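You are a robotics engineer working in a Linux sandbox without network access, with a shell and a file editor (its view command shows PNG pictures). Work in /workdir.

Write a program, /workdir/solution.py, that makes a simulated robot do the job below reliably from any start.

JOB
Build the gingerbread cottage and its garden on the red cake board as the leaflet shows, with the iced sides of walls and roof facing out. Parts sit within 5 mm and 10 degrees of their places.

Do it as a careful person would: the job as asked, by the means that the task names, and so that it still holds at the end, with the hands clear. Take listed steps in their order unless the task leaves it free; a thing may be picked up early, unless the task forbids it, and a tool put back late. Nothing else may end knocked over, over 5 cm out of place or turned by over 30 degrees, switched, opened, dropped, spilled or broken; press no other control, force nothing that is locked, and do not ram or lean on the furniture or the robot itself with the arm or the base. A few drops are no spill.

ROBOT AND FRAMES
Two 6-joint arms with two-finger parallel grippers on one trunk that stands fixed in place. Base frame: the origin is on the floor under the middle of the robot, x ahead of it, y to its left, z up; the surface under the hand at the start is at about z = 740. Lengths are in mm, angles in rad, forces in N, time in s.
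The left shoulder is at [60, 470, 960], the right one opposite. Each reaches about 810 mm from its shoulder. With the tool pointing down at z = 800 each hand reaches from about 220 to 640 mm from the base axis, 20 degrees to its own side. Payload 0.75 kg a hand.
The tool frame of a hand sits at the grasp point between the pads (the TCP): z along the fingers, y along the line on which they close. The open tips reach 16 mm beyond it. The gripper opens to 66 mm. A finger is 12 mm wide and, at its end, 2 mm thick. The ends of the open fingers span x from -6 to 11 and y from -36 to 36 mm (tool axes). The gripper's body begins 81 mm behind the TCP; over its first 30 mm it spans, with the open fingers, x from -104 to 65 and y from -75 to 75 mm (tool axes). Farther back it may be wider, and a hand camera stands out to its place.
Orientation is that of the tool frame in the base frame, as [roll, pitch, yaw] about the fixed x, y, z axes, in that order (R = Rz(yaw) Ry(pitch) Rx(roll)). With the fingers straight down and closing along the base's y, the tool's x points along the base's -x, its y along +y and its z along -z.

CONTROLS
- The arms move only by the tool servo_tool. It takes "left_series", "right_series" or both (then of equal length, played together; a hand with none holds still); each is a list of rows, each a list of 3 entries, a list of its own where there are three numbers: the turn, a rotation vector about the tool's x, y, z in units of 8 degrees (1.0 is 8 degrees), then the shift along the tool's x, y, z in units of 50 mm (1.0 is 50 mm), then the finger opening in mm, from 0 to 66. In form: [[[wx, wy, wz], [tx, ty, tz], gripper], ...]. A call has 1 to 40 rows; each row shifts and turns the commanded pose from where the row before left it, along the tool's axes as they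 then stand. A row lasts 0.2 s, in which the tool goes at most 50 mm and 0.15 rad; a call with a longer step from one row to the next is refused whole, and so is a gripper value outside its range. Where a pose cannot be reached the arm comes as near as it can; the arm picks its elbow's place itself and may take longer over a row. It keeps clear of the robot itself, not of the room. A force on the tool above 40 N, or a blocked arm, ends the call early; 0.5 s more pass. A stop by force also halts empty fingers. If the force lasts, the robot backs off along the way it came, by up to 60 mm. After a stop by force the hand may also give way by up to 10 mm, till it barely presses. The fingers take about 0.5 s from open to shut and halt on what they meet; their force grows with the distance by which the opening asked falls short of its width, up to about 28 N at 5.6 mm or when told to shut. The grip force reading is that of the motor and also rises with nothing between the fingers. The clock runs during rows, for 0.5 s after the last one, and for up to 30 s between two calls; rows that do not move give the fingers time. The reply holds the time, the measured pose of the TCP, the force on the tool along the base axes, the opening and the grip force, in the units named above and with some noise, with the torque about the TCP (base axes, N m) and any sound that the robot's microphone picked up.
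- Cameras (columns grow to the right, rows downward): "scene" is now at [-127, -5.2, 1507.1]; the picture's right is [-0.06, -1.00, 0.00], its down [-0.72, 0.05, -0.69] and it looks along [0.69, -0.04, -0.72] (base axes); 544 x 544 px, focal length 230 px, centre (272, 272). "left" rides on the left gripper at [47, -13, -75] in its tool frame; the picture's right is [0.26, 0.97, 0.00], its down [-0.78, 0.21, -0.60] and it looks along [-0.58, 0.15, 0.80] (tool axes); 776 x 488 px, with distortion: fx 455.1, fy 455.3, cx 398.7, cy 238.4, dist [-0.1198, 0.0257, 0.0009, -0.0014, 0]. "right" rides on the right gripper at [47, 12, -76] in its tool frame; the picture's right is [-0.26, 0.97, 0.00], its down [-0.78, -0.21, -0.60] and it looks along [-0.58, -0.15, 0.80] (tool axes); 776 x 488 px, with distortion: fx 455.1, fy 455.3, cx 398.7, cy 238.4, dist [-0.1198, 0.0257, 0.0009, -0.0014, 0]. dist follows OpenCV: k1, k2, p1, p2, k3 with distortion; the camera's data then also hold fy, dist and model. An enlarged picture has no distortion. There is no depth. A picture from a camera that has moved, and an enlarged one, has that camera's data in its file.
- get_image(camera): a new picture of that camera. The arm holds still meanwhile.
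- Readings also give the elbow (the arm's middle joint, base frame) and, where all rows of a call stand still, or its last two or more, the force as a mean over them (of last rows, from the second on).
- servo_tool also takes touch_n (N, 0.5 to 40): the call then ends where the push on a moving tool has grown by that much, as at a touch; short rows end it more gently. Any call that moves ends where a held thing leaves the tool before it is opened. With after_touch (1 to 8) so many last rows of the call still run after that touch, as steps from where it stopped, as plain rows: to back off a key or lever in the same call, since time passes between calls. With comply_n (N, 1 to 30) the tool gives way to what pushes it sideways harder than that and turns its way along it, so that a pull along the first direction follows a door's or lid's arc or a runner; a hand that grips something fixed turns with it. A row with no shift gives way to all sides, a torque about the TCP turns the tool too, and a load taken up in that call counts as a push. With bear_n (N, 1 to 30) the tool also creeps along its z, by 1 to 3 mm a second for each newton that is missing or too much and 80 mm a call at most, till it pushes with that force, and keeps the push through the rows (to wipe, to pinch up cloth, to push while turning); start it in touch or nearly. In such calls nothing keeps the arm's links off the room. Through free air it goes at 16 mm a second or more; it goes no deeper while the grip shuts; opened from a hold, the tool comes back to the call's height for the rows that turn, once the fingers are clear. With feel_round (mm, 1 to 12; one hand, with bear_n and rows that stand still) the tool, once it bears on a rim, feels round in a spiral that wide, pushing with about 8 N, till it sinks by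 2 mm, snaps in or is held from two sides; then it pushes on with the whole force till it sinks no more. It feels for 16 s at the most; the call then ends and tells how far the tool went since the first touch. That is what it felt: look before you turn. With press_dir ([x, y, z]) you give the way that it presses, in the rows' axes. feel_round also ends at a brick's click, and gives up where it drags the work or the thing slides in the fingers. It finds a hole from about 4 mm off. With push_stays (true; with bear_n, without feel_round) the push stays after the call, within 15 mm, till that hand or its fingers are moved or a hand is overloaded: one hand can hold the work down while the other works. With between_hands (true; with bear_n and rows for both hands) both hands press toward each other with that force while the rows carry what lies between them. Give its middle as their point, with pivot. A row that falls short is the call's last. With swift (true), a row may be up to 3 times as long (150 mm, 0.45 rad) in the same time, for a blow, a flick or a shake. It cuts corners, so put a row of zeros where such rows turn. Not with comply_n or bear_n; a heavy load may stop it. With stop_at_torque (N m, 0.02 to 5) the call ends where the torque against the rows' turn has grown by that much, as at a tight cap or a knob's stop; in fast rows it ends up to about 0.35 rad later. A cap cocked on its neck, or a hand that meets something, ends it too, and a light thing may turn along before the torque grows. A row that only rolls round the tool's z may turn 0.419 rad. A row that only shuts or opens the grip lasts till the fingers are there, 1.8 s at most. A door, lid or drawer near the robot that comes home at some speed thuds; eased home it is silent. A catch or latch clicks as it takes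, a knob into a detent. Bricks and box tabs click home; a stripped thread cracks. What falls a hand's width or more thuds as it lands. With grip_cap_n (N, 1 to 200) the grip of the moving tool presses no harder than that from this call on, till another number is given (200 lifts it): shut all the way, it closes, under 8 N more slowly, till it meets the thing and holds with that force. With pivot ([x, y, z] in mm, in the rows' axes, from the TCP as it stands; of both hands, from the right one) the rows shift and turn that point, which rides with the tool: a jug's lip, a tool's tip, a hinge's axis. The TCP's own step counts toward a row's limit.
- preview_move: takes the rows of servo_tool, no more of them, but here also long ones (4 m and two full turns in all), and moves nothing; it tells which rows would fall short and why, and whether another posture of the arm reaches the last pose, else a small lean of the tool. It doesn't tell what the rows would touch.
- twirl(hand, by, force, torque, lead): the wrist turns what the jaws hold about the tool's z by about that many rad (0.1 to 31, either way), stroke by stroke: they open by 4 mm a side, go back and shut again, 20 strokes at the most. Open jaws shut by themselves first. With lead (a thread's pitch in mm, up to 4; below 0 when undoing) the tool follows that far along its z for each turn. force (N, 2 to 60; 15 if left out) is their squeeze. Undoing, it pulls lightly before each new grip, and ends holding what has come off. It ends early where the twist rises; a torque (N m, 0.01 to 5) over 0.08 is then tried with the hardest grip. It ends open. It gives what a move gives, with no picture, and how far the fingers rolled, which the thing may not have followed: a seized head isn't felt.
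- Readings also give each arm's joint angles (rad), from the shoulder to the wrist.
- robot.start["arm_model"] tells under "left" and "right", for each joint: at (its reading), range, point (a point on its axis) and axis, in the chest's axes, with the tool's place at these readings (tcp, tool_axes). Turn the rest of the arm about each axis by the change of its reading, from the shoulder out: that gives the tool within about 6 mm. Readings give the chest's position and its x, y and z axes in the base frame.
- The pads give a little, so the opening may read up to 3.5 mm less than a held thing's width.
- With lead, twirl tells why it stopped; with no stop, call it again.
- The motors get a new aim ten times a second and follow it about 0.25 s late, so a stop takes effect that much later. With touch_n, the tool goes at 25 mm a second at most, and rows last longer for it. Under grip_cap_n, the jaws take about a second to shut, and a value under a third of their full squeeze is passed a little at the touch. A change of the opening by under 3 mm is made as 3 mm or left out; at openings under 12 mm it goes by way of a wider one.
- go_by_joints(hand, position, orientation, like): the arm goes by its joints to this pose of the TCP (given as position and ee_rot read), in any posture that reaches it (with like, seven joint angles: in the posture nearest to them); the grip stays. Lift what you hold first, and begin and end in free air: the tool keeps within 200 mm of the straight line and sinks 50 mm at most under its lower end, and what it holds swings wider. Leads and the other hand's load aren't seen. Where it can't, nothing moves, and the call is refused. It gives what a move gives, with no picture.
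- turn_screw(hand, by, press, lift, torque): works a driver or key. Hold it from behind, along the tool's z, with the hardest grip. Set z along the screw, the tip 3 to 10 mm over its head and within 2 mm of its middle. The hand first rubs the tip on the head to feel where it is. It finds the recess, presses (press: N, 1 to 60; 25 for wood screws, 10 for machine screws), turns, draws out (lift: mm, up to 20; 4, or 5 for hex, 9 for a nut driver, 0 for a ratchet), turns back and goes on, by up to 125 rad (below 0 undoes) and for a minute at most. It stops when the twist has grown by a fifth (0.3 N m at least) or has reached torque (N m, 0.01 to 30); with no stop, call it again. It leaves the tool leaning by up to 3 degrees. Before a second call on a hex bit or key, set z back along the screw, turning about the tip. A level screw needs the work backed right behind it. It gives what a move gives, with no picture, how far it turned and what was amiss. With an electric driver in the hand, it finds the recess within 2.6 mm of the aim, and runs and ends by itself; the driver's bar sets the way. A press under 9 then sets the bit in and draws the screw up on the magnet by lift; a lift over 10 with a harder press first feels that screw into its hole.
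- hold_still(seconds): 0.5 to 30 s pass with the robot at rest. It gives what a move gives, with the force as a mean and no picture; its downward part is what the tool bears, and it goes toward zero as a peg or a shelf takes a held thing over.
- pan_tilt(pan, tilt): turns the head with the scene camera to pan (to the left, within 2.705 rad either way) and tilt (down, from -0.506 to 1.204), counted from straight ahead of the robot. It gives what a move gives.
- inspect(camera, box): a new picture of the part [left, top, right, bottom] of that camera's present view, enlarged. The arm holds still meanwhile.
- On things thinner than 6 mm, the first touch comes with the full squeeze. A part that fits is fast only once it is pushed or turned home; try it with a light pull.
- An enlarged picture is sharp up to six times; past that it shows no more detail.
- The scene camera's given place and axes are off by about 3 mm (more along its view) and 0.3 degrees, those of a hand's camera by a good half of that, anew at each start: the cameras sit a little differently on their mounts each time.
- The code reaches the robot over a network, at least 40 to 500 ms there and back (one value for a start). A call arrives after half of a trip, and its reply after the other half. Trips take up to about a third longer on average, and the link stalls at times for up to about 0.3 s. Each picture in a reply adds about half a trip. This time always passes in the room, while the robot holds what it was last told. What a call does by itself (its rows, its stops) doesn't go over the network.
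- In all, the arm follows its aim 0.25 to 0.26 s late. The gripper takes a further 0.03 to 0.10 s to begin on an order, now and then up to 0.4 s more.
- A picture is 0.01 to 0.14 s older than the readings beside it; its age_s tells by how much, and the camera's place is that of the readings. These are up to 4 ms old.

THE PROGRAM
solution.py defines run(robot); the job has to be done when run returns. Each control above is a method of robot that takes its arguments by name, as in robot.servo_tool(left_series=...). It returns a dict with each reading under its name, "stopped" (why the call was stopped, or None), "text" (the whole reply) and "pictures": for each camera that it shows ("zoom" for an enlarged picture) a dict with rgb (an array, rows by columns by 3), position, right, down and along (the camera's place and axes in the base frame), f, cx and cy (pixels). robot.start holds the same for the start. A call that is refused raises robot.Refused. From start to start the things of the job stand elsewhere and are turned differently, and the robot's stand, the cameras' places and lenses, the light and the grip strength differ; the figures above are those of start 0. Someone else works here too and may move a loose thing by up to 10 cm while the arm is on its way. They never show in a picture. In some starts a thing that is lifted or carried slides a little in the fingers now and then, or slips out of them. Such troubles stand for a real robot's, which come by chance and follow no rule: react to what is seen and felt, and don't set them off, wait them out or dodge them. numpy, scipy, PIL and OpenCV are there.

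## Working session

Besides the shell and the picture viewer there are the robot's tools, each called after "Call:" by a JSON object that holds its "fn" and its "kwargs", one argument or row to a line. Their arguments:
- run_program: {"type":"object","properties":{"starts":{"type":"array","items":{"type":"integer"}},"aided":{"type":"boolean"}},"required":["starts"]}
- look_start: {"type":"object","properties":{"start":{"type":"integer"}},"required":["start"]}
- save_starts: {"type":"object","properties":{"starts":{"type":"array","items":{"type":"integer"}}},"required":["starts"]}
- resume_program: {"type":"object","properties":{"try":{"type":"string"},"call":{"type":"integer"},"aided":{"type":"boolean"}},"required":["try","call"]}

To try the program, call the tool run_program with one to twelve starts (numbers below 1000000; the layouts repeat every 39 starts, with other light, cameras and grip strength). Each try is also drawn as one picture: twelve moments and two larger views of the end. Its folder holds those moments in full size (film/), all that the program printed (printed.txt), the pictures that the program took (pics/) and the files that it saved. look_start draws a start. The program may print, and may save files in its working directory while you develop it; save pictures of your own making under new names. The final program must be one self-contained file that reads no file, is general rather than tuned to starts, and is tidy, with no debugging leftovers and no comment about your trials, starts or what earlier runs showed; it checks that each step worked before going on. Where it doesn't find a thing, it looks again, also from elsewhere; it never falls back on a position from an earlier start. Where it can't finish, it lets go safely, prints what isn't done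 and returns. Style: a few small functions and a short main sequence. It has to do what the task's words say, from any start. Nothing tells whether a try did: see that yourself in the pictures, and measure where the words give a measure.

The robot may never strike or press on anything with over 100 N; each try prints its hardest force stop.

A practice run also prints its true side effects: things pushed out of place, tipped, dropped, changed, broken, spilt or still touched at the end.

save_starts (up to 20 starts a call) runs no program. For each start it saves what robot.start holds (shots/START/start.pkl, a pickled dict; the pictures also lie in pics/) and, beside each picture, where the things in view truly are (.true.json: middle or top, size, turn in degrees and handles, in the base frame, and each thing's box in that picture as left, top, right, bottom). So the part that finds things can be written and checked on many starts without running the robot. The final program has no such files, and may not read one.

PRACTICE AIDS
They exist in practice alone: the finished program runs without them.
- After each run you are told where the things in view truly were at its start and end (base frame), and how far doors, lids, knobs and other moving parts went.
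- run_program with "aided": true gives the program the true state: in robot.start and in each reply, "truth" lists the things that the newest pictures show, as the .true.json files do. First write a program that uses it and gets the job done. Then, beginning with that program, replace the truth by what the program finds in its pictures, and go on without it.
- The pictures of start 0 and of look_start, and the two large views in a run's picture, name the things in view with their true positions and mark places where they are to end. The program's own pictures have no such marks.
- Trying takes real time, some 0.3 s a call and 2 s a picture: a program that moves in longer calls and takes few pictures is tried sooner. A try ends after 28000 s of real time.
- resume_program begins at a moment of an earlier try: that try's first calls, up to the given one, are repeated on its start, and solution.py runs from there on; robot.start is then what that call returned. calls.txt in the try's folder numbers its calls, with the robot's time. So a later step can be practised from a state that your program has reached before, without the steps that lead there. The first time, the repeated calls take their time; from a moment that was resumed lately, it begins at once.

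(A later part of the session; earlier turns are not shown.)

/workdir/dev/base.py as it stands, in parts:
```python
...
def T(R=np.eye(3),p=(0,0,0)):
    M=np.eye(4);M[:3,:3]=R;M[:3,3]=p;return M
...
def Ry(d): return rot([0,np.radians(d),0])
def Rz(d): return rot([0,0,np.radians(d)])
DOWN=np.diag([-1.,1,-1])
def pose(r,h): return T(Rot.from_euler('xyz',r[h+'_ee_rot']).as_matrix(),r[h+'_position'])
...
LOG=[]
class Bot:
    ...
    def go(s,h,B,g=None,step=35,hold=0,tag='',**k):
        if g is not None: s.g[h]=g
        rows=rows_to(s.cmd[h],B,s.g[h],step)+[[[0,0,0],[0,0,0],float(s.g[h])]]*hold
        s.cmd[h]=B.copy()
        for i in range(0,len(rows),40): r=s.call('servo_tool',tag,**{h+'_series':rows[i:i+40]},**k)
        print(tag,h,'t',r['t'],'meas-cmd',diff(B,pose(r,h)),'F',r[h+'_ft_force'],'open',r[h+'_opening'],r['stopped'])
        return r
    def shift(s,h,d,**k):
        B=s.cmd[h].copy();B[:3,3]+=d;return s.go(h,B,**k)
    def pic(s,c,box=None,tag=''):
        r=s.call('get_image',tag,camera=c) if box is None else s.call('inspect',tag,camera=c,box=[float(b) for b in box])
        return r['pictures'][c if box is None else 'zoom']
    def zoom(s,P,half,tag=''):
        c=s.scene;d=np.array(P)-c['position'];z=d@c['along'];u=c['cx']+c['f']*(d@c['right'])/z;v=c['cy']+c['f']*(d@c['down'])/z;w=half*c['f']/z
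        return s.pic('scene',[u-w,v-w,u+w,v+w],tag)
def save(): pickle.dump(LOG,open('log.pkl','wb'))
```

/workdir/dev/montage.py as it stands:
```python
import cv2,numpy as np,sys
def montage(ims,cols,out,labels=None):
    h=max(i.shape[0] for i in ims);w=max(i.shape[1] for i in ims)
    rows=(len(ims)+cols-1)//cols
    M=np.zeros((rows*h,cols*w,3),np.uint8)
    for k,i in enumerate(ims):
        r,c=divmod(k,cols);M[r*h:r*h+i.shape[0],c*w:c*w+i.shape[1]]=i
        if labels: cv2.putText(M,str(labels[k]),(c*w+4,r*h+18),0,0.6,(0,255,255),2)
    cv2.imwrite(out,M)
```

Call:
{"fn": "run_program", "kwargs": {
  "starts": [28],
  "aided": true
}}

```text
start 28: the program ran to its end; ended at 40 s after 32 calls; force stops 0; side effects: cottage side is still touched; picture: runs/005_start28/film.png
truly, at the start (base frame, mm): gingerbread side wall middle [290.0, 280.0, 785.0], turned -90.0 degrees; gingerbread side wall middle [344.0, 280.0, 785.0], turned -90.0 degrees; gingerbread door gable middle [506.0, 280.0, 807.0], turned -90.0 degrees; gingerbread window gable middle [560.0, 280.0, 807.0], turned -90.0 degrees; sugar door middle [315.0, 390.0, 773.0], turned 0.0 degrees; gingerbread roof panel middle [398.0, 280.0, 798.0], turned -90.0 degrees; gingerbread roof panel middle [452.0, 280.0, 798.0], turned -90.0 degrees; gingerbread chimney middle [390.0, 390.0, 771.0], turned -90.0 degrees; tree cookie middle [495.0, -200.0, 788.0], turned -90.0 degrees; tree cookie middle [495.0, -275.0, 788.0], turned -90.0 degrees; tree cookie middle [495.0, -350.0, 788.0], turned -90.0 degrees; lollipop middle [278.0, -155.0, 747.0], turned 148.0 degrees; lollipop middle [533.0, -302.0, 759.0], turned -165.0 degrees; gingerbread fence middle [365.0, -225.0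, 770.0], turned -90.0 degrees; gingerbread fence middle [365.0, -325.0, 770.0], turned -90.0 degrees; gumdrop middle [463.0, -165.0, 762.0], turned 53.0 degrees
truly, at the end (base frame, mm): gingerbread side wall middle [482.0, 60.0, 820.0], turned -179.0 degrees; gingerbread side wall middle [365.0, 280.0, 785.0], turned -89.0 degrees; gingerbread door gable middle [530.0, 282.0, 807.0], turned -89.0 degrees; gingerbread window gable middle [584.0, 283.0, 807.0], turned -89.0 degrees; sugar door middle [330.0, 389.0, 773.0], turned 1.0 degrees; gingerbread roof panel middle [422.0, 279.0, 798.0], turned -89.0 degrees; gingerbread roof panel middle [475.0, 281.0, 798.0], turned -89.0 degrees; gingerbread chimney middle [405.0, 389.0, 771.0], turned -89.0 degrees; tree cookie middle [495.0, -200.0, 788.0], turned -90.0 degrees; tree cookie middle [495.0, -275.0, 788.0], turned -90.0 degrees; tree cookie middle [495.0, -350.0, 788.0], turned -90.0 degrees; lollipop middle [278.0, -155.0, 747.0], turned 148.0 degrees; lollipop middle [533.0, -302.0, 759.0], turned -165.0 degrees; gingerbread fence middle [365.0, -225.0, 770.0], turned -90.0 degrees; gingerbread fence middle [365.0, -325.0, 770.0], turned -90.0 degrees; gumdrop middle [463.0, -165.0, 762.0], turned 53.0 degrees
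 left t 3.4 meas-cmd [-0.1  -3.6  -0.4  -0.4   0.44 -0.93] F [3.9, -3.3, -1.3] open 40.0 None
 right t 7.0 meas-cmd [ 2.6  -3.5   2.   -0.12 -0.2  -0.93] F [-4.8, -6.4, 0.1] open 50.0 None
 right t 9.1 meas-cmd [ 4.8   0.9   5.7   0.4  -0.67 -0.53] F [1.1, 0.2, 1.9] open 50.0 None
 right t 10.8 meas-cmd [ 3.5   0.9   5.    0.11 -0.61 -0.3 ] F [-0.4, -0.7, 4.7] open 15.5 None
 right t 12.2 meas-cmd [13.2   0.6   5.    0.8  -1.3  -0.42] F [8.0, 7.8, 2.5] open 15.5 None
 right t 13.5 meas-cmd [19.1  -1.2   5.2   1.02 -1.59 -0.94] F [11.4, 7.5, 2.3] open 15.5 None
 right t 15.6 meas-cmd [ 5.6   2.    5.3   0.23 -0.89  0.27] F [0.4, -0.6, 1.2] open 0.0 stopped in row 4 (right hand): the held thing left the tool; the commanded pose is now the measured one
 right t 17.5 meas-cmd [ 1.9   4.    7.9   0.58 -0.72  0.5 ] F [-4.8, -4.6, 1.4] open 0.0 None
 right t 19.7 meas-cmd [ 1.3   3.5   7.9   0.4  -0.49  0.39] F [1.5, 0.8, -0.6] open 50.0 None
 right t 20.9 meas-cmd [-0.1   0.9  -6.6  -0.52  0.2   0.39] F [-0.6, 0.4, -2.6] open 50.0 None
 right t 24.2 meas-cmd [ 2.4   5.1   1.3   0.33 -0.68  1.18] F [4.3, 4.7, 0.0] open 65.9 None
 left t 26.2 meas-cmd [ 0.9  -5.4   3.4  -0.8  -0.02 -0.7 ] F [0.8, -0.9, 1.2] open 40.0 None
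 left t 27.7 meas-cmd [-1.3  -5.    2.3  -0.69  0.32 -0.36] F [-2.5, 0.0, 8.1] open 4.0 None
30.3
 left t 29.0 meas-cmd [ -1.8  -13.5    2.6   -1.32  -0.01  -0.93] F [-1.0, -7.5, 6.4] open 4.0 None
 left t 30.4 meas-cmd [ -1.7  -17.9    3.1   -1.78  -0.3   -1.27] F [0.9, -11.6, 1.5] open 4.0 None
 left t 31.8 meas-cmd [ -0.9  -17.6    3.1   -1.72  -0.35  -1.67] F [1.0, -10.3, 2.4] open 4.0 None
 left t 33.6 meas-cmd [-0.4   8.8   2.3   0.23  0.78 -0.24] F [-6.1, 13.6, 14.9] open 4.0 None
 left t 36.2 meas-cmd [-3.    1.8  -6.    0.12  1.12 -0.58] F [0.6, 0.4, -3.3] open 4.0 None
 left t 40.0 meas-cmd [-1.7  -1.5  -2.1   0.21  0.97  0.03] F [-7.5, 8.3, -0.5] open 3.6 None
[{'name': 'gingerbread side wall', 'centre': [482.0, 60.0, 820.0], 'size': [130.0, 6.0, 66.0], 'yaw': -179.0, 'tilt': 4, 'foot_top_z': [786.0, 854.0]}, {'name': 'gingerbread side wall', 'centre': [365.0, 280.0, 785.0], 'size': [130.0, 6.0, 66.0], 'yaw': -89.0, 'tilt': 8, 'foot_top_z': [752.0, 818.0]}, {'name': 'gingerbread door gable', 'centre': [530.0, 282.0, 807.0], 'size': [130.0, 6.0, 111.0], 'yaw': -89.0, 'tilt': 8, 'foot_top_z': [752.0, 862.0]}]
```

```bash
cd /workdir; d=$(ls -d runs/* | tail -1); cut -c1-400 $d/printed.txt; python3 -c "
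import sys,glob;sys.path.insert(0,'dev')
from montage import *
f=sorted(glob.glob('$d/pics/*zoom*.png'));print(f)
montage([cv2.imread(x) for x in f],4,'tmp/a.png')
f=sorted(glob.glob('$d/pics/*t.png'))[2:];print(f)
montage([cv2.imread(x) for x in f],2,'tmp/b.png')
"
```

```text
 left t 3.4 meas-cmd [-0.1  -3.6  -0.4  -0.4   0.44 -0.93] F [3.9, -3.3, -1.3] open 40.0 None
 right t 7.0 meas-cmd [ 2.6  -3.5   2.   -0.12 -0.2  -0.93] F [-4.8, -6.4, 0.1] open 50.0 None
 right t 9.1 meas-cmd [ 4.8   0.9   5.7   0.4  -0.67 -0.53] F [1.1, 0.2, 1.9] open 50.0 None
 right t 10.8 meas-cmd [ 3.5   0.9   5.    0.11 -0.61 -0.3 ] F [-0.4, -0.7, 4.7] open 15.5 None
 right t 12.2 meas-cmd [13.2   0.6   5.    0.8  -1.3  -0.42] F [8.0, 7.8, 2.5] open 15.5 None
 right t 13.5 meas-cmd [19.1  -1.2   5.2   1.02 -1.59 -0.94] F [11.4, 7.5, 2.3] open 15.5 None
 right t 15.6 meas-cmd [ 5.6   2.    5.3   0.23 -0.89  0.27] F [0.4, -0.6, 1.2] open 0.0 stopped in row 4 (right hand): the held thing left the tool; the commanded pose is now the measured one
 right t 17.5 meas-cmd [ 1.9   4.    7.9   0.58 -0.72  0.5 ] F [-4.8, -4.6, 1.4] open 0.0 None
 right t 19.7 meas-cmd [ 1.3   3.5   7.9   0.4  -0.49  0.39] F [1.5, 0.8, -0.6] open 50.0 None
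 right t 20.9 meas-cmd [-0.1   0.9  -6.6  -0.52  0.2   0.39] F [-0.6, 0.4, -2.6] open 50.0 None
 right t 24.2 meas-cmd [ 2.4   5.1   1.3   0.33 -0.68  1.18] F [4.3, 4.7, 0.0] open 65.9 None
 left t 26.2 meas-cmd [ 0.9  -5.4   3.4  -0.8  -0.02 -0.7 ] F [0.8, -0.9, 1.2] open 40.0 None
 left t 27.7 meas-cmd [-1.3  -5.    2.3  -0.69  0.32 -0.36] F [-2.5, 0.0, 8.1] open 4.0 None
30.3
 left t 29.0 meas-cmd [ -1.8  -13.5    2.6   -1.32  -0.01  -0.93] F [-1.0, -7.5, 6.4] open 4.0 None
 left t 30.4 meas-cmd [ -1.7  -17.9    3.1   -1.78  -0.3   -1.27] F [0.9, -11.6, 1.5] open 4.0 None
 left t 31.8 meas-cmd [ -0.9  -17.6    3.1   -1.72  -0.35  -1.67] F [1.0, -10.3, 2.4] open 4.0 None
 left t 33.6 meas-cmd [-0.4   8.8   2.3   0.23  0.78 -0.24] F [-6.1, 13.6, 14.9] open 4.0 None
 left t 36.2 meas-cmd [-3.    1.8  -6.    0.12  1.12 -0.58] F [0.6, 0.4, -3.3] open 4.0 None
 left t 40.0 meas-cmd [-1.7  -1.5  -2.1   0.21  0.97  0.03] F [-7.5, 8.3, -0.5] open 3.6 None
[{'name': 'gingerbread side wall', 'centre': [482.0, 60.0, 820.0], 'size': [130.0, 6.0, 66.0], 'yaw': -179.0, 'tilt': 4, 'foot_top_z': [786.0, 854.0]}, {'name': 'gingerbread side wall', 'centre': [365.0, 280.0, 785.0], 'size': [130.0, 6.0, 66.0], 'yaw': -89.0, 'tilt': 8, 'foot_top_z': [752.0, 818.0]}, {'name': 'gingerbread door gable', 'centre': [530.0, 282.0, 807.0], 'size': [130.0, 6.0, 111.0], 
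['runs/005_start28/pics/004_zoom.png', 'runs/005_start28/pics/005_zoom.png', 'runs/005_start28/pics/015_zoom.png', 'runs/005_start28/pics/029_zoom.png', 'runs/005_start28/pics/034_zoom.png', 'runs/005_start28/pics/035_zoom.png', 'runs/005_start28/pics/038_zoom.png']
['runs/005_start28/pics/006_right.png', 'runs/005_start28/pics/007_left.png', 'runs/005_start28/pics/009_right.png', 'runs/005_start28/pics/023_left.png', 'runs/005_start28/pics/033_left.png', 'runs/005_start28/pics/037_left.png']
```

View /workdir/tmp/a.png

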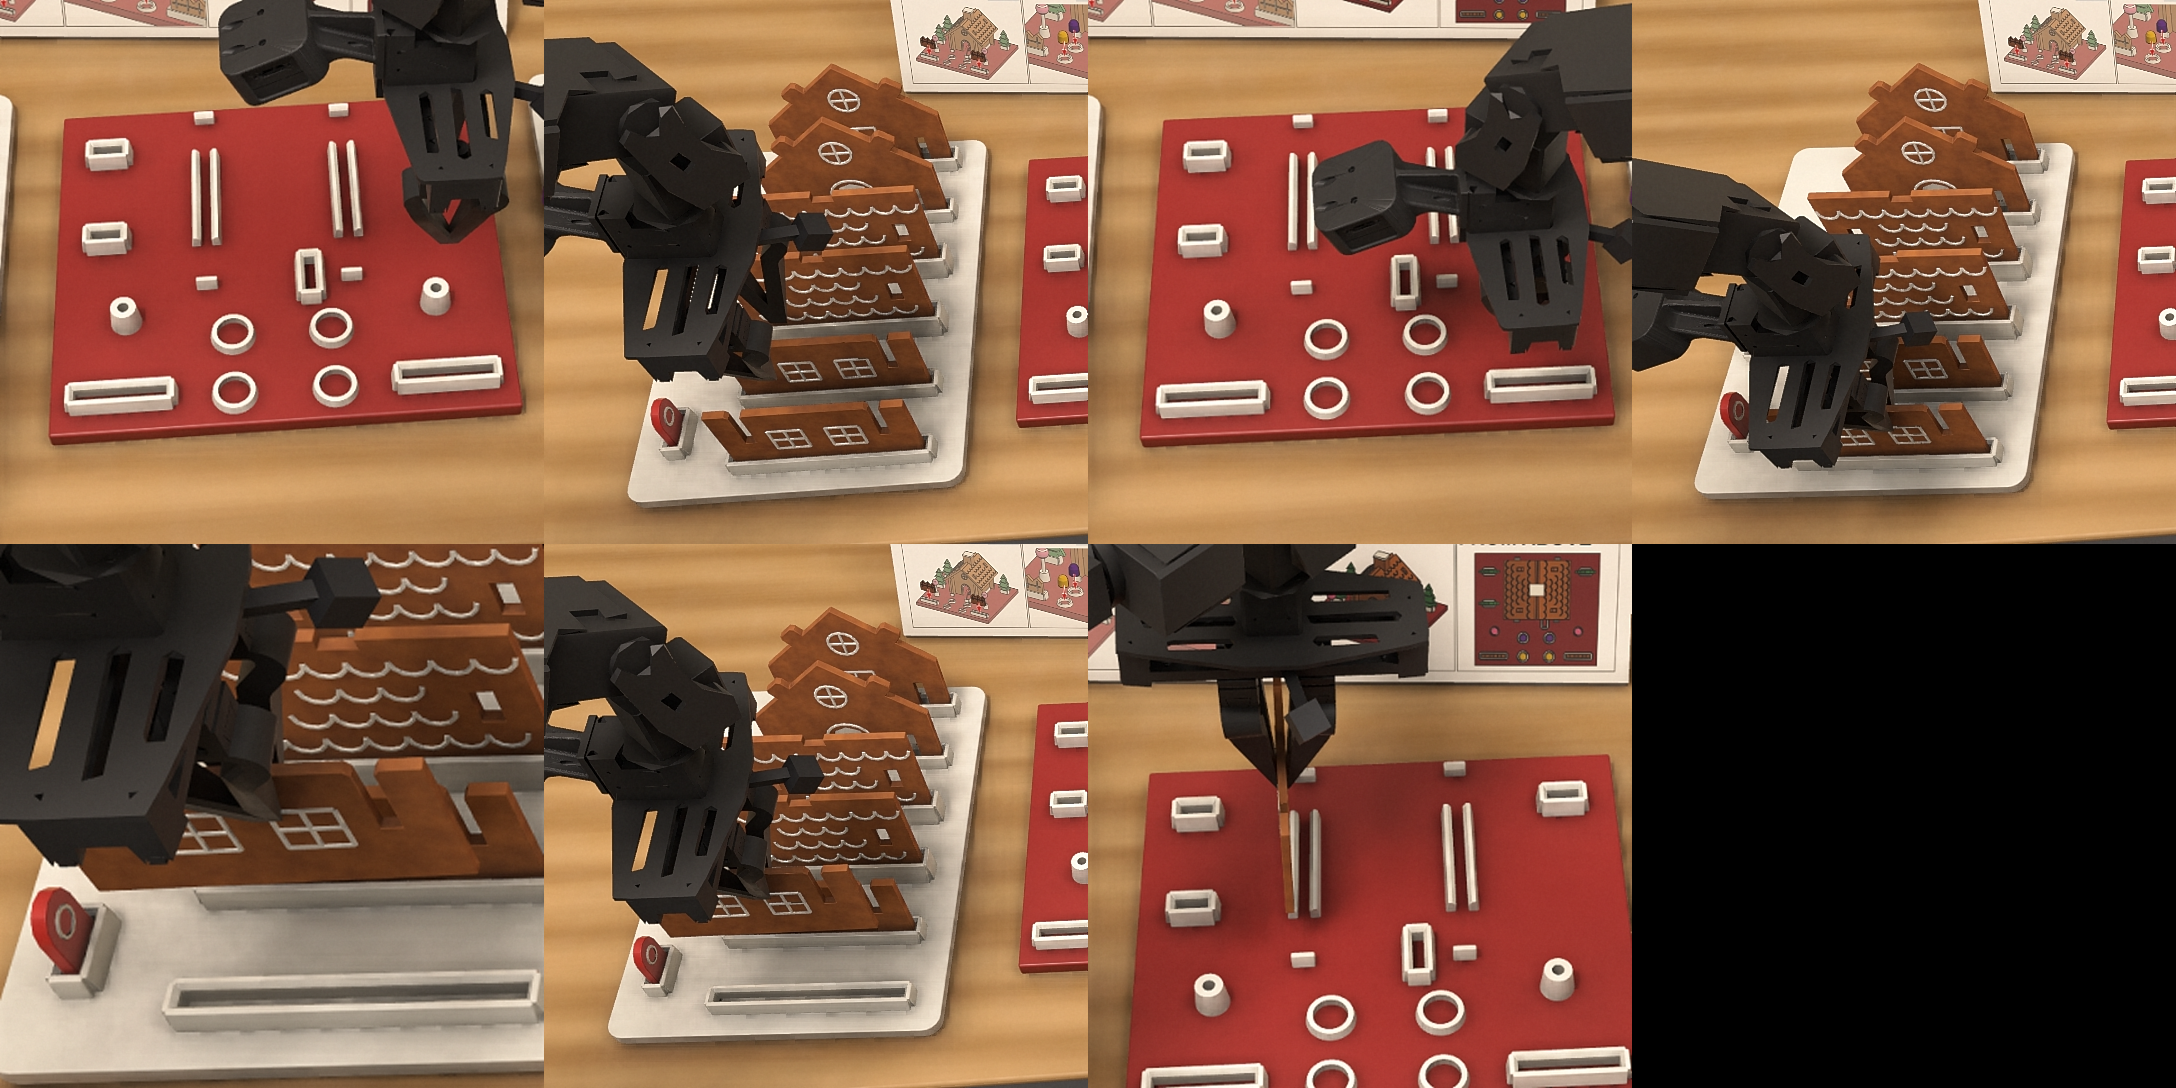

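View /workdir/tmp/b.png

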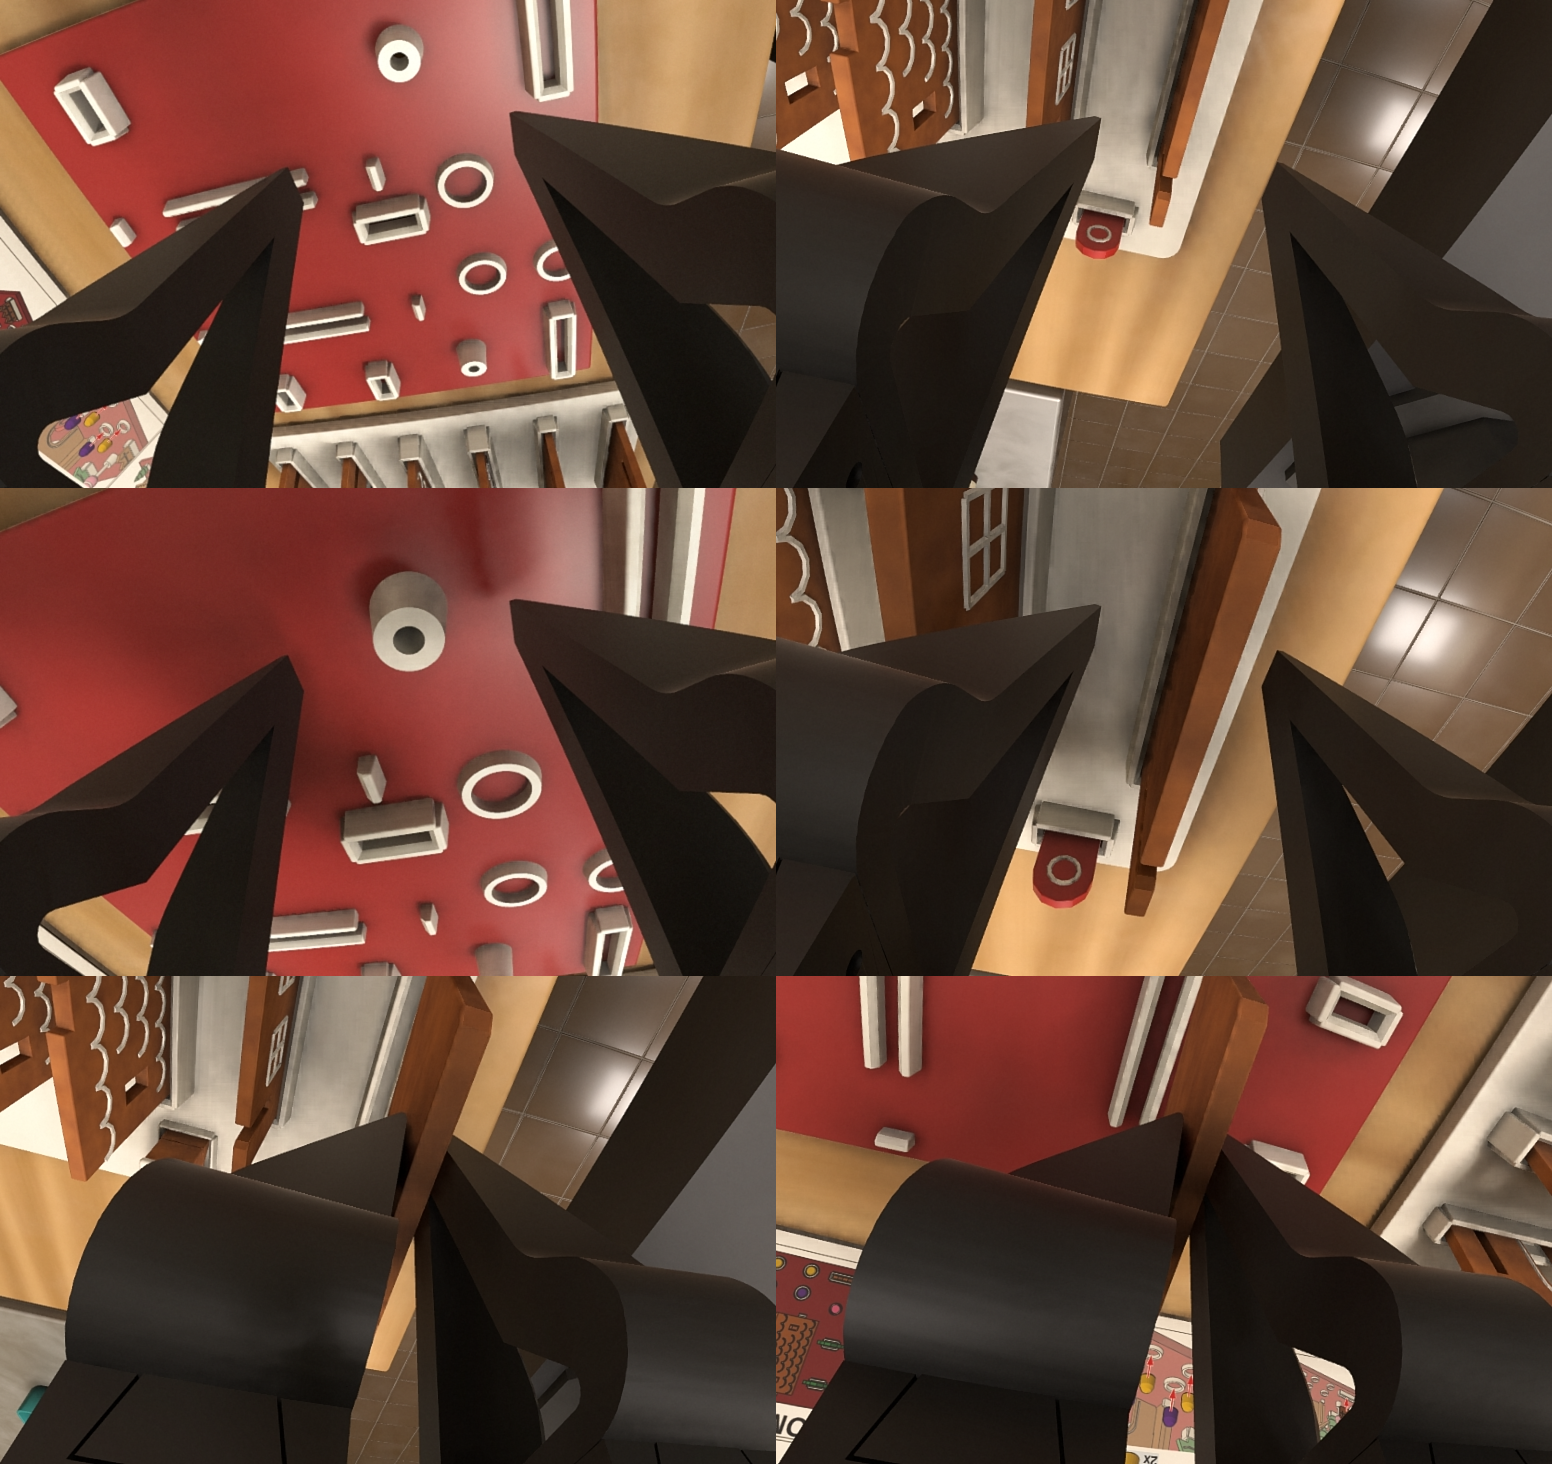

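```bash
cd /workdir; cat > dev/e3.py <<'E'
def look(pos,at,up=(0,0,1),h='right',cam=None):
    a=np.array(at,float)-pos;a/=np.linalg.norm(a);d=np.array(up,float)-a*(a@np.array(up,float));d/=np.linalg.norm(d);r=np.cross(d,a)
    return T(np.array([r,d,a]).T,pos)@np.linalg.inv(cam)
def run(robot):
    b=Bot(robot);b.scene=robot.start['pictures']['scene']
    p=robot.start['pictures']['right'];cam=np.linalg.inv(pose(robot.start,'right'))@T(np.array([p['right'],p['down'],p['along']]).T,p['position'])
    b.go('left',T(Rz(90)@DOWN,[290,380,950]),g=30)
    for tag,(x,y,z),R in [('b0',(433,15,900),DOWN),('b1',(400,-40,820),DOWN),('b2',(500,-40,820),DOWN),('b3',(470,20,815),Rz(90)@DOWN),('b4',(360,-40,810),Rz(60)@DOWN),('b5',(400,-30,830),Rz(30)@Ry(-35)@DOWN),('t0',(380,-250,850),DOWN),('t1',(440,-170,840),DOWN),('t2',(290,-155,820),DOWN)]:
        B=T(R,[x,y,z]);A=b.cmd['right'].copy();A[2,3]=max(A[2,3],870)
        b.go('right',A);A=B.copy();A[2,3]=max(z,870);b.go('right',A);b.go('right',B,tag=tag)
        b.pic('right',[0,0,776,488],tag);b.pic('right',[230,40,560,250],tag)
    b.go('right',T(DOWN,[300,-300,950]))
    b.go('right',T(DOWN,[300,-480,1000]))
    for x,y in((470,15),(360,60),(360,-40),(500,-60),(500,90)): b.zoom([x,y,755],60,'board')
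    items=[('left',290,280,808,90,(330,560)),('left',344,280,808,90,(400,560)),('left',398,280,836,90,(500,560)),('left',452,280,836,90,(330,560)),('left',506,280,852,90,(420,560)),('left',560,280,852,90,(500,560)),('left',315,390,792,0,(300,480)),('left',390,390,785,90,(400,480)),('right',365,-225,788,90,(330,-450)),('right',495,-275,816,90,(400,-450))]
    for h,x,y,z,yaw,dump in items:
        R=Rz(yaw)@DOWN
        b.go(h,T(R,[x,y,940]),g=(44 if z==785 else 30));b.go(h,T(R,[x,y,z]),step=20,tag='pick')
        if z in (852,785): b.pic(h,[0,0,776,488])
        b.go(h,b.cmd[h],g=0,hold=1);b.go(h,T(R,[x,y,z+30]),step=10);b.go(h,T(R,[x,y,990]))
        S=Ry(30)@Rz(90)@DOWN
        P=np.array([300,120 if h=='left' else -120,1000.])
        b.go(h,T(S,P),tag='show')
        b.zoom(P+S[:,2]*(40 if z>800 else 15),95 if z>800 and h=='left' else 55,'show')
        print(b.last['truth'] and [t for t in LOG[-1]['r']['truth'] if t['centre'][2]>880])
        if z==785:
            b.go(h,T(Ry(30)@DOWN,P));b.zoom(P+S[:,2]*15,55,'show')
        b.go(h,T(R,[dump[0],dump[1]-(80 if h=='left' else 0),990]))
        b.go(h,T(Ry(0)@R,[dump[0],dump[1]-(80 if h=='left' else 0),z+10]))
        b.go(h,b.cmd[h],g=40,hold=1)
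        b.shift(h,[0,0,940-z-10])
    b.go('left',T(DOWN,[300,480,1000]));b.go('right',T(DOWN,[300,-480,1000]))
    b.zoom([430,300,760],200,'rack');b.zoom([340,330,760],90,'rack');b.zoom([500,280,760],100,'rack');b.zoom([420,-270,760],180,'tray');b.zoom([600,0,800],280,'leaflet')
    save()
E
cat dev/base.py dev/e3.py > solution.py
```

```text
(no output)
```

Call:
{"fn": "run_program", "kwargs": {
  "starts": [28],
  "aided": true
}}

```text
start 28: the program ran to its end; ended at 222 s after 175 calls; force stops 0; side effects: cottage side on the floor; cottage back broken; cottage roof broken; picture: runs/006_start28/film.png
truly, at the start (base frame, mm): gingerbread side wall middle [290.0, 280.0, 785.0], turned -90.0 degrees; gingerbread side wall middle [344.0, 280.0, 785.0], turned -90.0 degrees; gingerbread door gable middle [506.0, 280.0, 807.0], turned -90.0 degrees; gingerbread window gable middle [560.0, 280.0, 807.0], turned -90.0 degrees; sugar door middle [315.0, 390.0, 773.0], turned 0.0 degrees; gingerbread roof panel middle [398.0, 280.0, 798.0], turned -90.0 degrees; gingerbread roof panel middle [452.0, 280.0, 798.0], turned -90.0 degrees; gingerbread chimney middle [390.0, 390.0, 771.0], turned -90.0 degrees; tree cookie middle [495.0, -200.0, 788.0], turned -90.0 degrees; tree cookie middle [495.0, -275.0, 788.0], turned -90.0 degrees; tree cookie middle [495.0, -350.0, 788.0], turned -90.0 degrees; lollipop middle [278.0, -155.0, 747.0], turned 148.0 degrees; lollipop middle [533.0, -302.0, 759.0], turned -165.0 degrees; gingerbread fence middle [365.0, -225.0, 770.0], turned -90.0 degrees; gingerbread fence middle [365.0, -325.0, 770.0], turned -90.0 degrees; gumdrop middle [463.0, -165.0, 762.0], turned 53.0 degrees
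truly, at the end (base frame, mm): gingerbread side wall middle [205.0, 425.0, 3.0], turned -179.0 degrees; gingerbread side wall middle [406.0, 490.0, 758.0], turned -72.0 degrees; gingerbread door gable middle [441.0, 485.0, 753.0], turned -72.0 degrees; gingerbread window gable middle [567.0, 476.0, 749.0], turned -86.0 degrees; sugar door middle [296.0, 427.0, 751.0], turned 30.0 degrees; gingerbread roof panel middle [445.0, 483.0, 749.0], turned -79.0 degrees; gingerbread roof panel middle [332.0, 486.0, 792.0], turned -91.0 degrees; gingerbread chimney middle [368.0, 409.0, 768.0], turned -114.0 degrees; tree cookie middle [495.0, -200.0, 788.0], turned -90.0 degrees; tree cookie middle [495.0, -275.0, 788.0], turned -90.0 degrees; tree cookie middle [495.0, -350.0, 788.0], turned -90.0 degrees; lollipop middle [278.0, -155.0, 747.0], turned 148.0 degrees; lollipop middle [533.0, -302.0, 759.0], turned -165.0 degrees; gingerbread fence middle [365.0, -225.0, 770.0], turned -90.0 degrees; gingerbread fence middle [365.0, -325.0, 770.0], turned -90.0 degrees; gumdrop middle [463.0, -165.0, 762.0], turned 53.0 degrees
 -5.2   1.2  -1.03 -0.38 -0.01] F [0.6, 0.4, 1.6] open 40.3 None
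 left t 179.8 meas-cmd [-3.8  -2.8  -8.6  -0.68  1.01 -0.3 ] F [0.0, -0.4, -2.0] open 40.3 None
 right t 183.1 meas-cmd [-54.9   75.3   13.9    0.01  -0.24 -55.02] F [-3.2, -3.9, -0.8] open 29.9 None
pick right t 185.3 meas-cmd [-49.1   80.8   18.7    0.94  -0.25 -54.78] F [0.8, 0.8, 1.6] open 29.9 None
 right t 186.4 meas-cmd [-49.4   80.    17.6    0.89  -0.22 -54.9 ] F [0.2, 1.5, 1.9] open 0.0 None
 right t 187.6 meas-cmd [-53.4   74.2    5.7   -1.08   0.12 -55.01] F [-1.1, -0.6, -3.6] open 0.0 None
 right t 189.2 meas-cmd [-51.1   75.9    4.    -1.08  -0.01 -55.07] F [0.8, 0.2, -3.2] open 0.0 None
show right t 190.7 meas-cmd [ 60.2   84.7   13.4   -0.57  -0.71 -54.78] F [-6.2, -7.1, -2.2] open 0.0 None
[]
 right t 193.4 meas-cmd [-219.    203.7    13.2     0.64   -0.31  -55.3 ] F [0.7, 3.4, 0.8] open 0.0 None
 right t 195.0 meas-cmd [-218.5   205.     56.      1.1    -0.33  -54.9 ] F [-1.1, 0.5, 2.6] open 0.0 None
 right t 196.1 meas-cmd [-217.5   204.2    54.4     1.07   -0.66  -54.79] F [-0.1, 1.7, 0.8] open 40.0 None
 right t 197.7 meas-cmd [-218.7   199.5    47.4    -0.06   -1.02  -55.36] F [0.3, 0.2, -2.5] open 40.0 None
 right t 199.7 meas-cmd [-151.2   -10.2    52.6     0.15    0.03  -55.02] F [-2.9, -2.5, -1.3] open 29.9 None
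pick right t 201.6 meas-cmd [-145.5    -6.1    58.5     0.84   -0.2   -55.01] F [0.8, 0.3, 0.4] open 29.9 None
 right t 202.8 meas-cmd [-145.7    -6.4    57.2     0.94   -0.25  -55.01] F [0.9, 1.4, 2.0] open 0.0 None
 right t 204.0 meas-cmd [-150.1    -9.3    48.     -0.32    0.54  -55.02] F [-0.3, 0.1, -4.1] open 0.0 None
 right t 205.5 meas-cmd [-149.     -8.7    46.     -0.32    0.54  -54.9 ] F [0.7, -0.1, -2.5] open 0.0 None
show right t 207.7 meas-cmd [ 63.7   81.4   53.1   -0.25  -0.48 -55.07] F [-5.9, -7.0, -2.8] open 0.0 None
[]
 right t 210.4 meas-cmd [-248.2   147.2    53.7     0.97   -0.2   -55.3 ] F [1.8, 1.9, 1.9] open 0.0 None
 right t 211.9 meas-cmd [-248.3   147.7    57.      1.26   -0.55  -55.3 ] F [-0.2, 0.4, 1.6] open 0.0 None
 right t 213.5 meas-cmd [-248.8   147.1    54.9     0.85   -0.55  -55.3 ] F [-0.7, 0.8, 1.8] open 40.0 None
 right t 214.9 meas-cmd [-250.2   142.3    47.4    -0.25   -0.72  -55.7 ] F [-0.1, 0.0, -3.0] open 40.0 None
 left t 218.2 meas-cmd [ 2.1  -4.   -2.   -1.12  0.11  0.21] F [4.1, -0.9, 0.4] open 40.3 None
 right t 221.6 meas-cmd [-230.8   236.6    50.      0.23   -0.93  -54.98] F [0.7, -2.9, -2.7] open 40.0 None
```

```bash
cd /workdir; d=$(ls -d runs/* | tail -1); grep -v "^ " $d/printed.txt | cut -c1-260; grep stopped $d/printed.txt; python3 -c "
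import sys,glob;sys.path.insert(0,'dev')
from montage import *
f=sorted(glob.glob('$d/pics/*zoom*.png'));print([x[-12:-9] for x in f])
ims=[cv2.imread(x) for x in f];n=[x[-12:-9] for x in f]
montage(ims[1:18:2],3,'tmp/a.png',n[1:18:2])
k=[i for i in range(23,len(f)) if ims[i].shape[1]==544]
montage([ims[i] for i in k],4,'tmp/b.png',[n[i] for i in k])
"
```

```text
b0 right t 6.8 meas-cmd [ -5.3  -29.1   11.    -0.32   0.    -0.02] F [1.4, 1.7, 0.8] open 65.9 None
b1 right t 10.2 meas-cmd [ -8.6  -25.    19.7    0.26  -0.4    0.09] F [-0.5, 1.2, 1.1] open 65.9 None
b2 right t 13.6 meas-cmd [ -8.1  -27.    14.1   -0.44   0.17   0.03] F [0.5, 0.0, 0.3] open 65.9 None
b3 right t 16.9 meas-cmd [ 18.8  -81.8   15.9   -0.03   0.07 -77.48] F [-4.2, -3.0, 0.5] open 65.9 None
b4 right t 20.1 meas-cmd [102.4    2.1   12.1   -0.38  -0.03 -54.69] F [-2.0, -1.9, 0.5] open 65.9 None
b5 right t 24.3 meas-cmd [ 97.1  -34.7   19.4    0.51   0.13 -55.13] F [1.4, 0.9, 1.3] open 65.9 None
t0 right t 28.2 meas-cmd [-76.7   79.3   18.8    0.74  -0.58 -54.35] F [0.3, -0.1, 1.3] open 65.9 None
t1 right t 31.1 meas-cmd [-36.6   -3.9   18.8    0.53  -0.48 -54.98] F [-0.5, 1.5, 0.8] open 65.9 None
t2 right t 34.6 meas-cmd [ 41.4  111.4   20.4    0.45  -0.5  -54.81] F [-0.1, 0.9, 1.9] open 65.9 None
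pick left t 42.0 meas-cmd [ 2.6  -3.5   4.4  -0.92 -0.38 -0.3 ] F [0.9, 0.3, 2.2] open 29.9 None
show left t 47.5 meas-cmd [ 1.5   2.9  -0.1  -0.29 -0.46 -0.07] F [-4.9, 4.3, -2.2] open 4.0 None
[{'name': 'gingerbread side wall', 'centre': [292.0, 126.0, 971.0], 'size': [130.0, 6.0, 66.0], 'yaw': -88.0, 'tilt': 27, 'foot_top_z': [937.0, 1005.0]}]
pick left t 58.2 meas-cmd [ 2.7  -3.6   4.2  -0.92 -0.2  -0.12] F [0.6, 0.0, 2.3] open 29.9 None
show left t 63.9 meas-cmd [ 0.6   3.9   1.1  -0.   -0.4  -0.13] F [-4.9, 4.1, -1.9] open 4.0 None
[{'name': 'gingerbread side wall', 'centre': [290.0, 127.0, 971.0], 'size': [130.0, 6.0, 66.0], 'yaw': -88.0, 'tilt': 27, 'foot_top_z': [937.0, 1005.0]}]
pick left t 74.5 meas-cmd [ 2.4  -2.7   4.7  -0.92 -0.2  -0.41] F [0.3, -0.2, 1.8] open 29.9 None
show left t 79.9 meas-cmd [ 1.    3.4   0.8  -0.29 -0.23 -0.18] F [-4.4, 5.2, -2.4] open 3.2 None
[{'name': 'gingerbread roof panel', 'centre': [283.0, 126.0, 957.0], 'size': [130.0, 6.0, 92.0], 'yaw': -88.0, 'tilt': 27, 'foot_top_z': [912.0, 1002.0]}]
pick left t 90.4 meas-cmd [ 2.2  -3.1   5.2  -1.03 -0.21 -0.07] F [0.8, -0.9, 2.2] open 30.2 None
show left t 96.1 meas-cmd [ 1.3   1.3   0.8  -0.11 -0.11 -0.18] F [-5.1, 5.1, -1.2] open 3.6 None
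[{'name': 'gingerbread roof panel', 'centre': [284.0, 124.0, 956.0], 'size': [130.0, 6.0, 92.0], 'yaw': -88.0, 'tilt': 27, 'foot_top_z': [912.0, 1001.0]}]
pick left t 106.6 meas-cmd [ 2.2  -2.6   3.5  -0.92 -0.09 -0.13] F [-0.2, -0.1, 1.5] open 30.2 None
show left t 112.5 meas-cmd [-0.3   1.6   1.9  -0.4  -0.4  -0.18] F [-4.2, 4.2, -2.5] open 4.0 None
[{'name': 'gingerbread door gable', 'centre': [280.0, 125.0, 952.0], 'size': [130.0, 6.0, 111.0], 'yaw': -88.0, 'tilt': 27, 'foot_top_z': [900.0, 1005.0]}]
pick left t 122.6 meas-cmd [ 2.   -3.2   3.   -0.92 -0.09 -0.07] F [1.3, 0.2, 1.4] open 29.9 None
show left t 128.8 meas-cmd [ 3.9  -1.8  -7.5   0.12  0.4  -0.18] F [5.5, -5.9, -0.9] open 3.2 None
[{'name': 'gingerbread window gable', 'centre': [281.0, 122.0, 939.0], 'size': [130.0, 6.0, 111.0], 'yaw': -87.0, 'tilt': 27, 'foot_top_z': [888.0, 990.0]}]
pick left t 141.1 meas-cmd [ 3.3  -4.6   3.3  -1.   -0.69  0.72] F [1.3, -0.4, 1.5] open 30.2 None
show left t 148.4 meas-cmd [ 1.2   1.4   0.   -0.06 -0.11 -0.53] F [-5.3, 5.2, -1.8] open 5.0 None
[{'name': 'sugar door', 'centre': [292.0, 119.0, 972.0], 'size': [24.0, 6.0, 42.0], 'yaw': 91.0, 'tilt': 27, 'foot_top_z': [951.0, 992.0]}]
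pick left t 161.7 meas-cmd [ 2.6  -7.3   2.6  -0.92 -0.49 -0.29] F [0.4, -0.4, 2.0] open 43.9 None
show left t 168.5 meas-cmd [ 0.5  -0.5  -0.3  -0.23 -0.52 -0.3 ] F [-4.1, 5.8, -1.9] open 19.1 None
[{'name': 'gingerbread chimney', 'centre': [294.0, 127.0, 979.0], 'size': [32.0, 26.0, 38.0], 'yaw': -88.0, 'tilt': 29, 'foot_top_z': [955.0, 1003.0]}]
pick right t 185.3 meas-cmd [-49.1   80.8   18.7    0.94  -0.25 -54.78] F [0.8, 0.8, 1.6] open 29.9 None
show right t 190.7 meas-cmd [ 60.2   84.7   13.4   -0.57  -0.71 -54.78] F [-6.2, -7.1, -2.2] open 0.0 None
[]
pick right t 201.6 meas-cmd [-145.5    -6.1    58.5     0.84   -0.2   -55.01] F [0.8, 0.3, 0.4] open 29.9 None
show right t 207.7 meas-cmd [ 63.7   81.4   53.1   -0.25  -0.48 -55.07] F [-5.9, -7.0, -2.8] open 0.0 None
[]
['006', '007', '011', '012', '017', '018', '023', '024', '028', '029', '034', '035', '039', '040', '045', '046', '051', '052', '055', '056', '057', '058', '060', '068', '082', '096', '109', '118', '124', '132', '138', '151', '160', '165', '168', '180', '193', '201', '202', '203', '204', '205']
```

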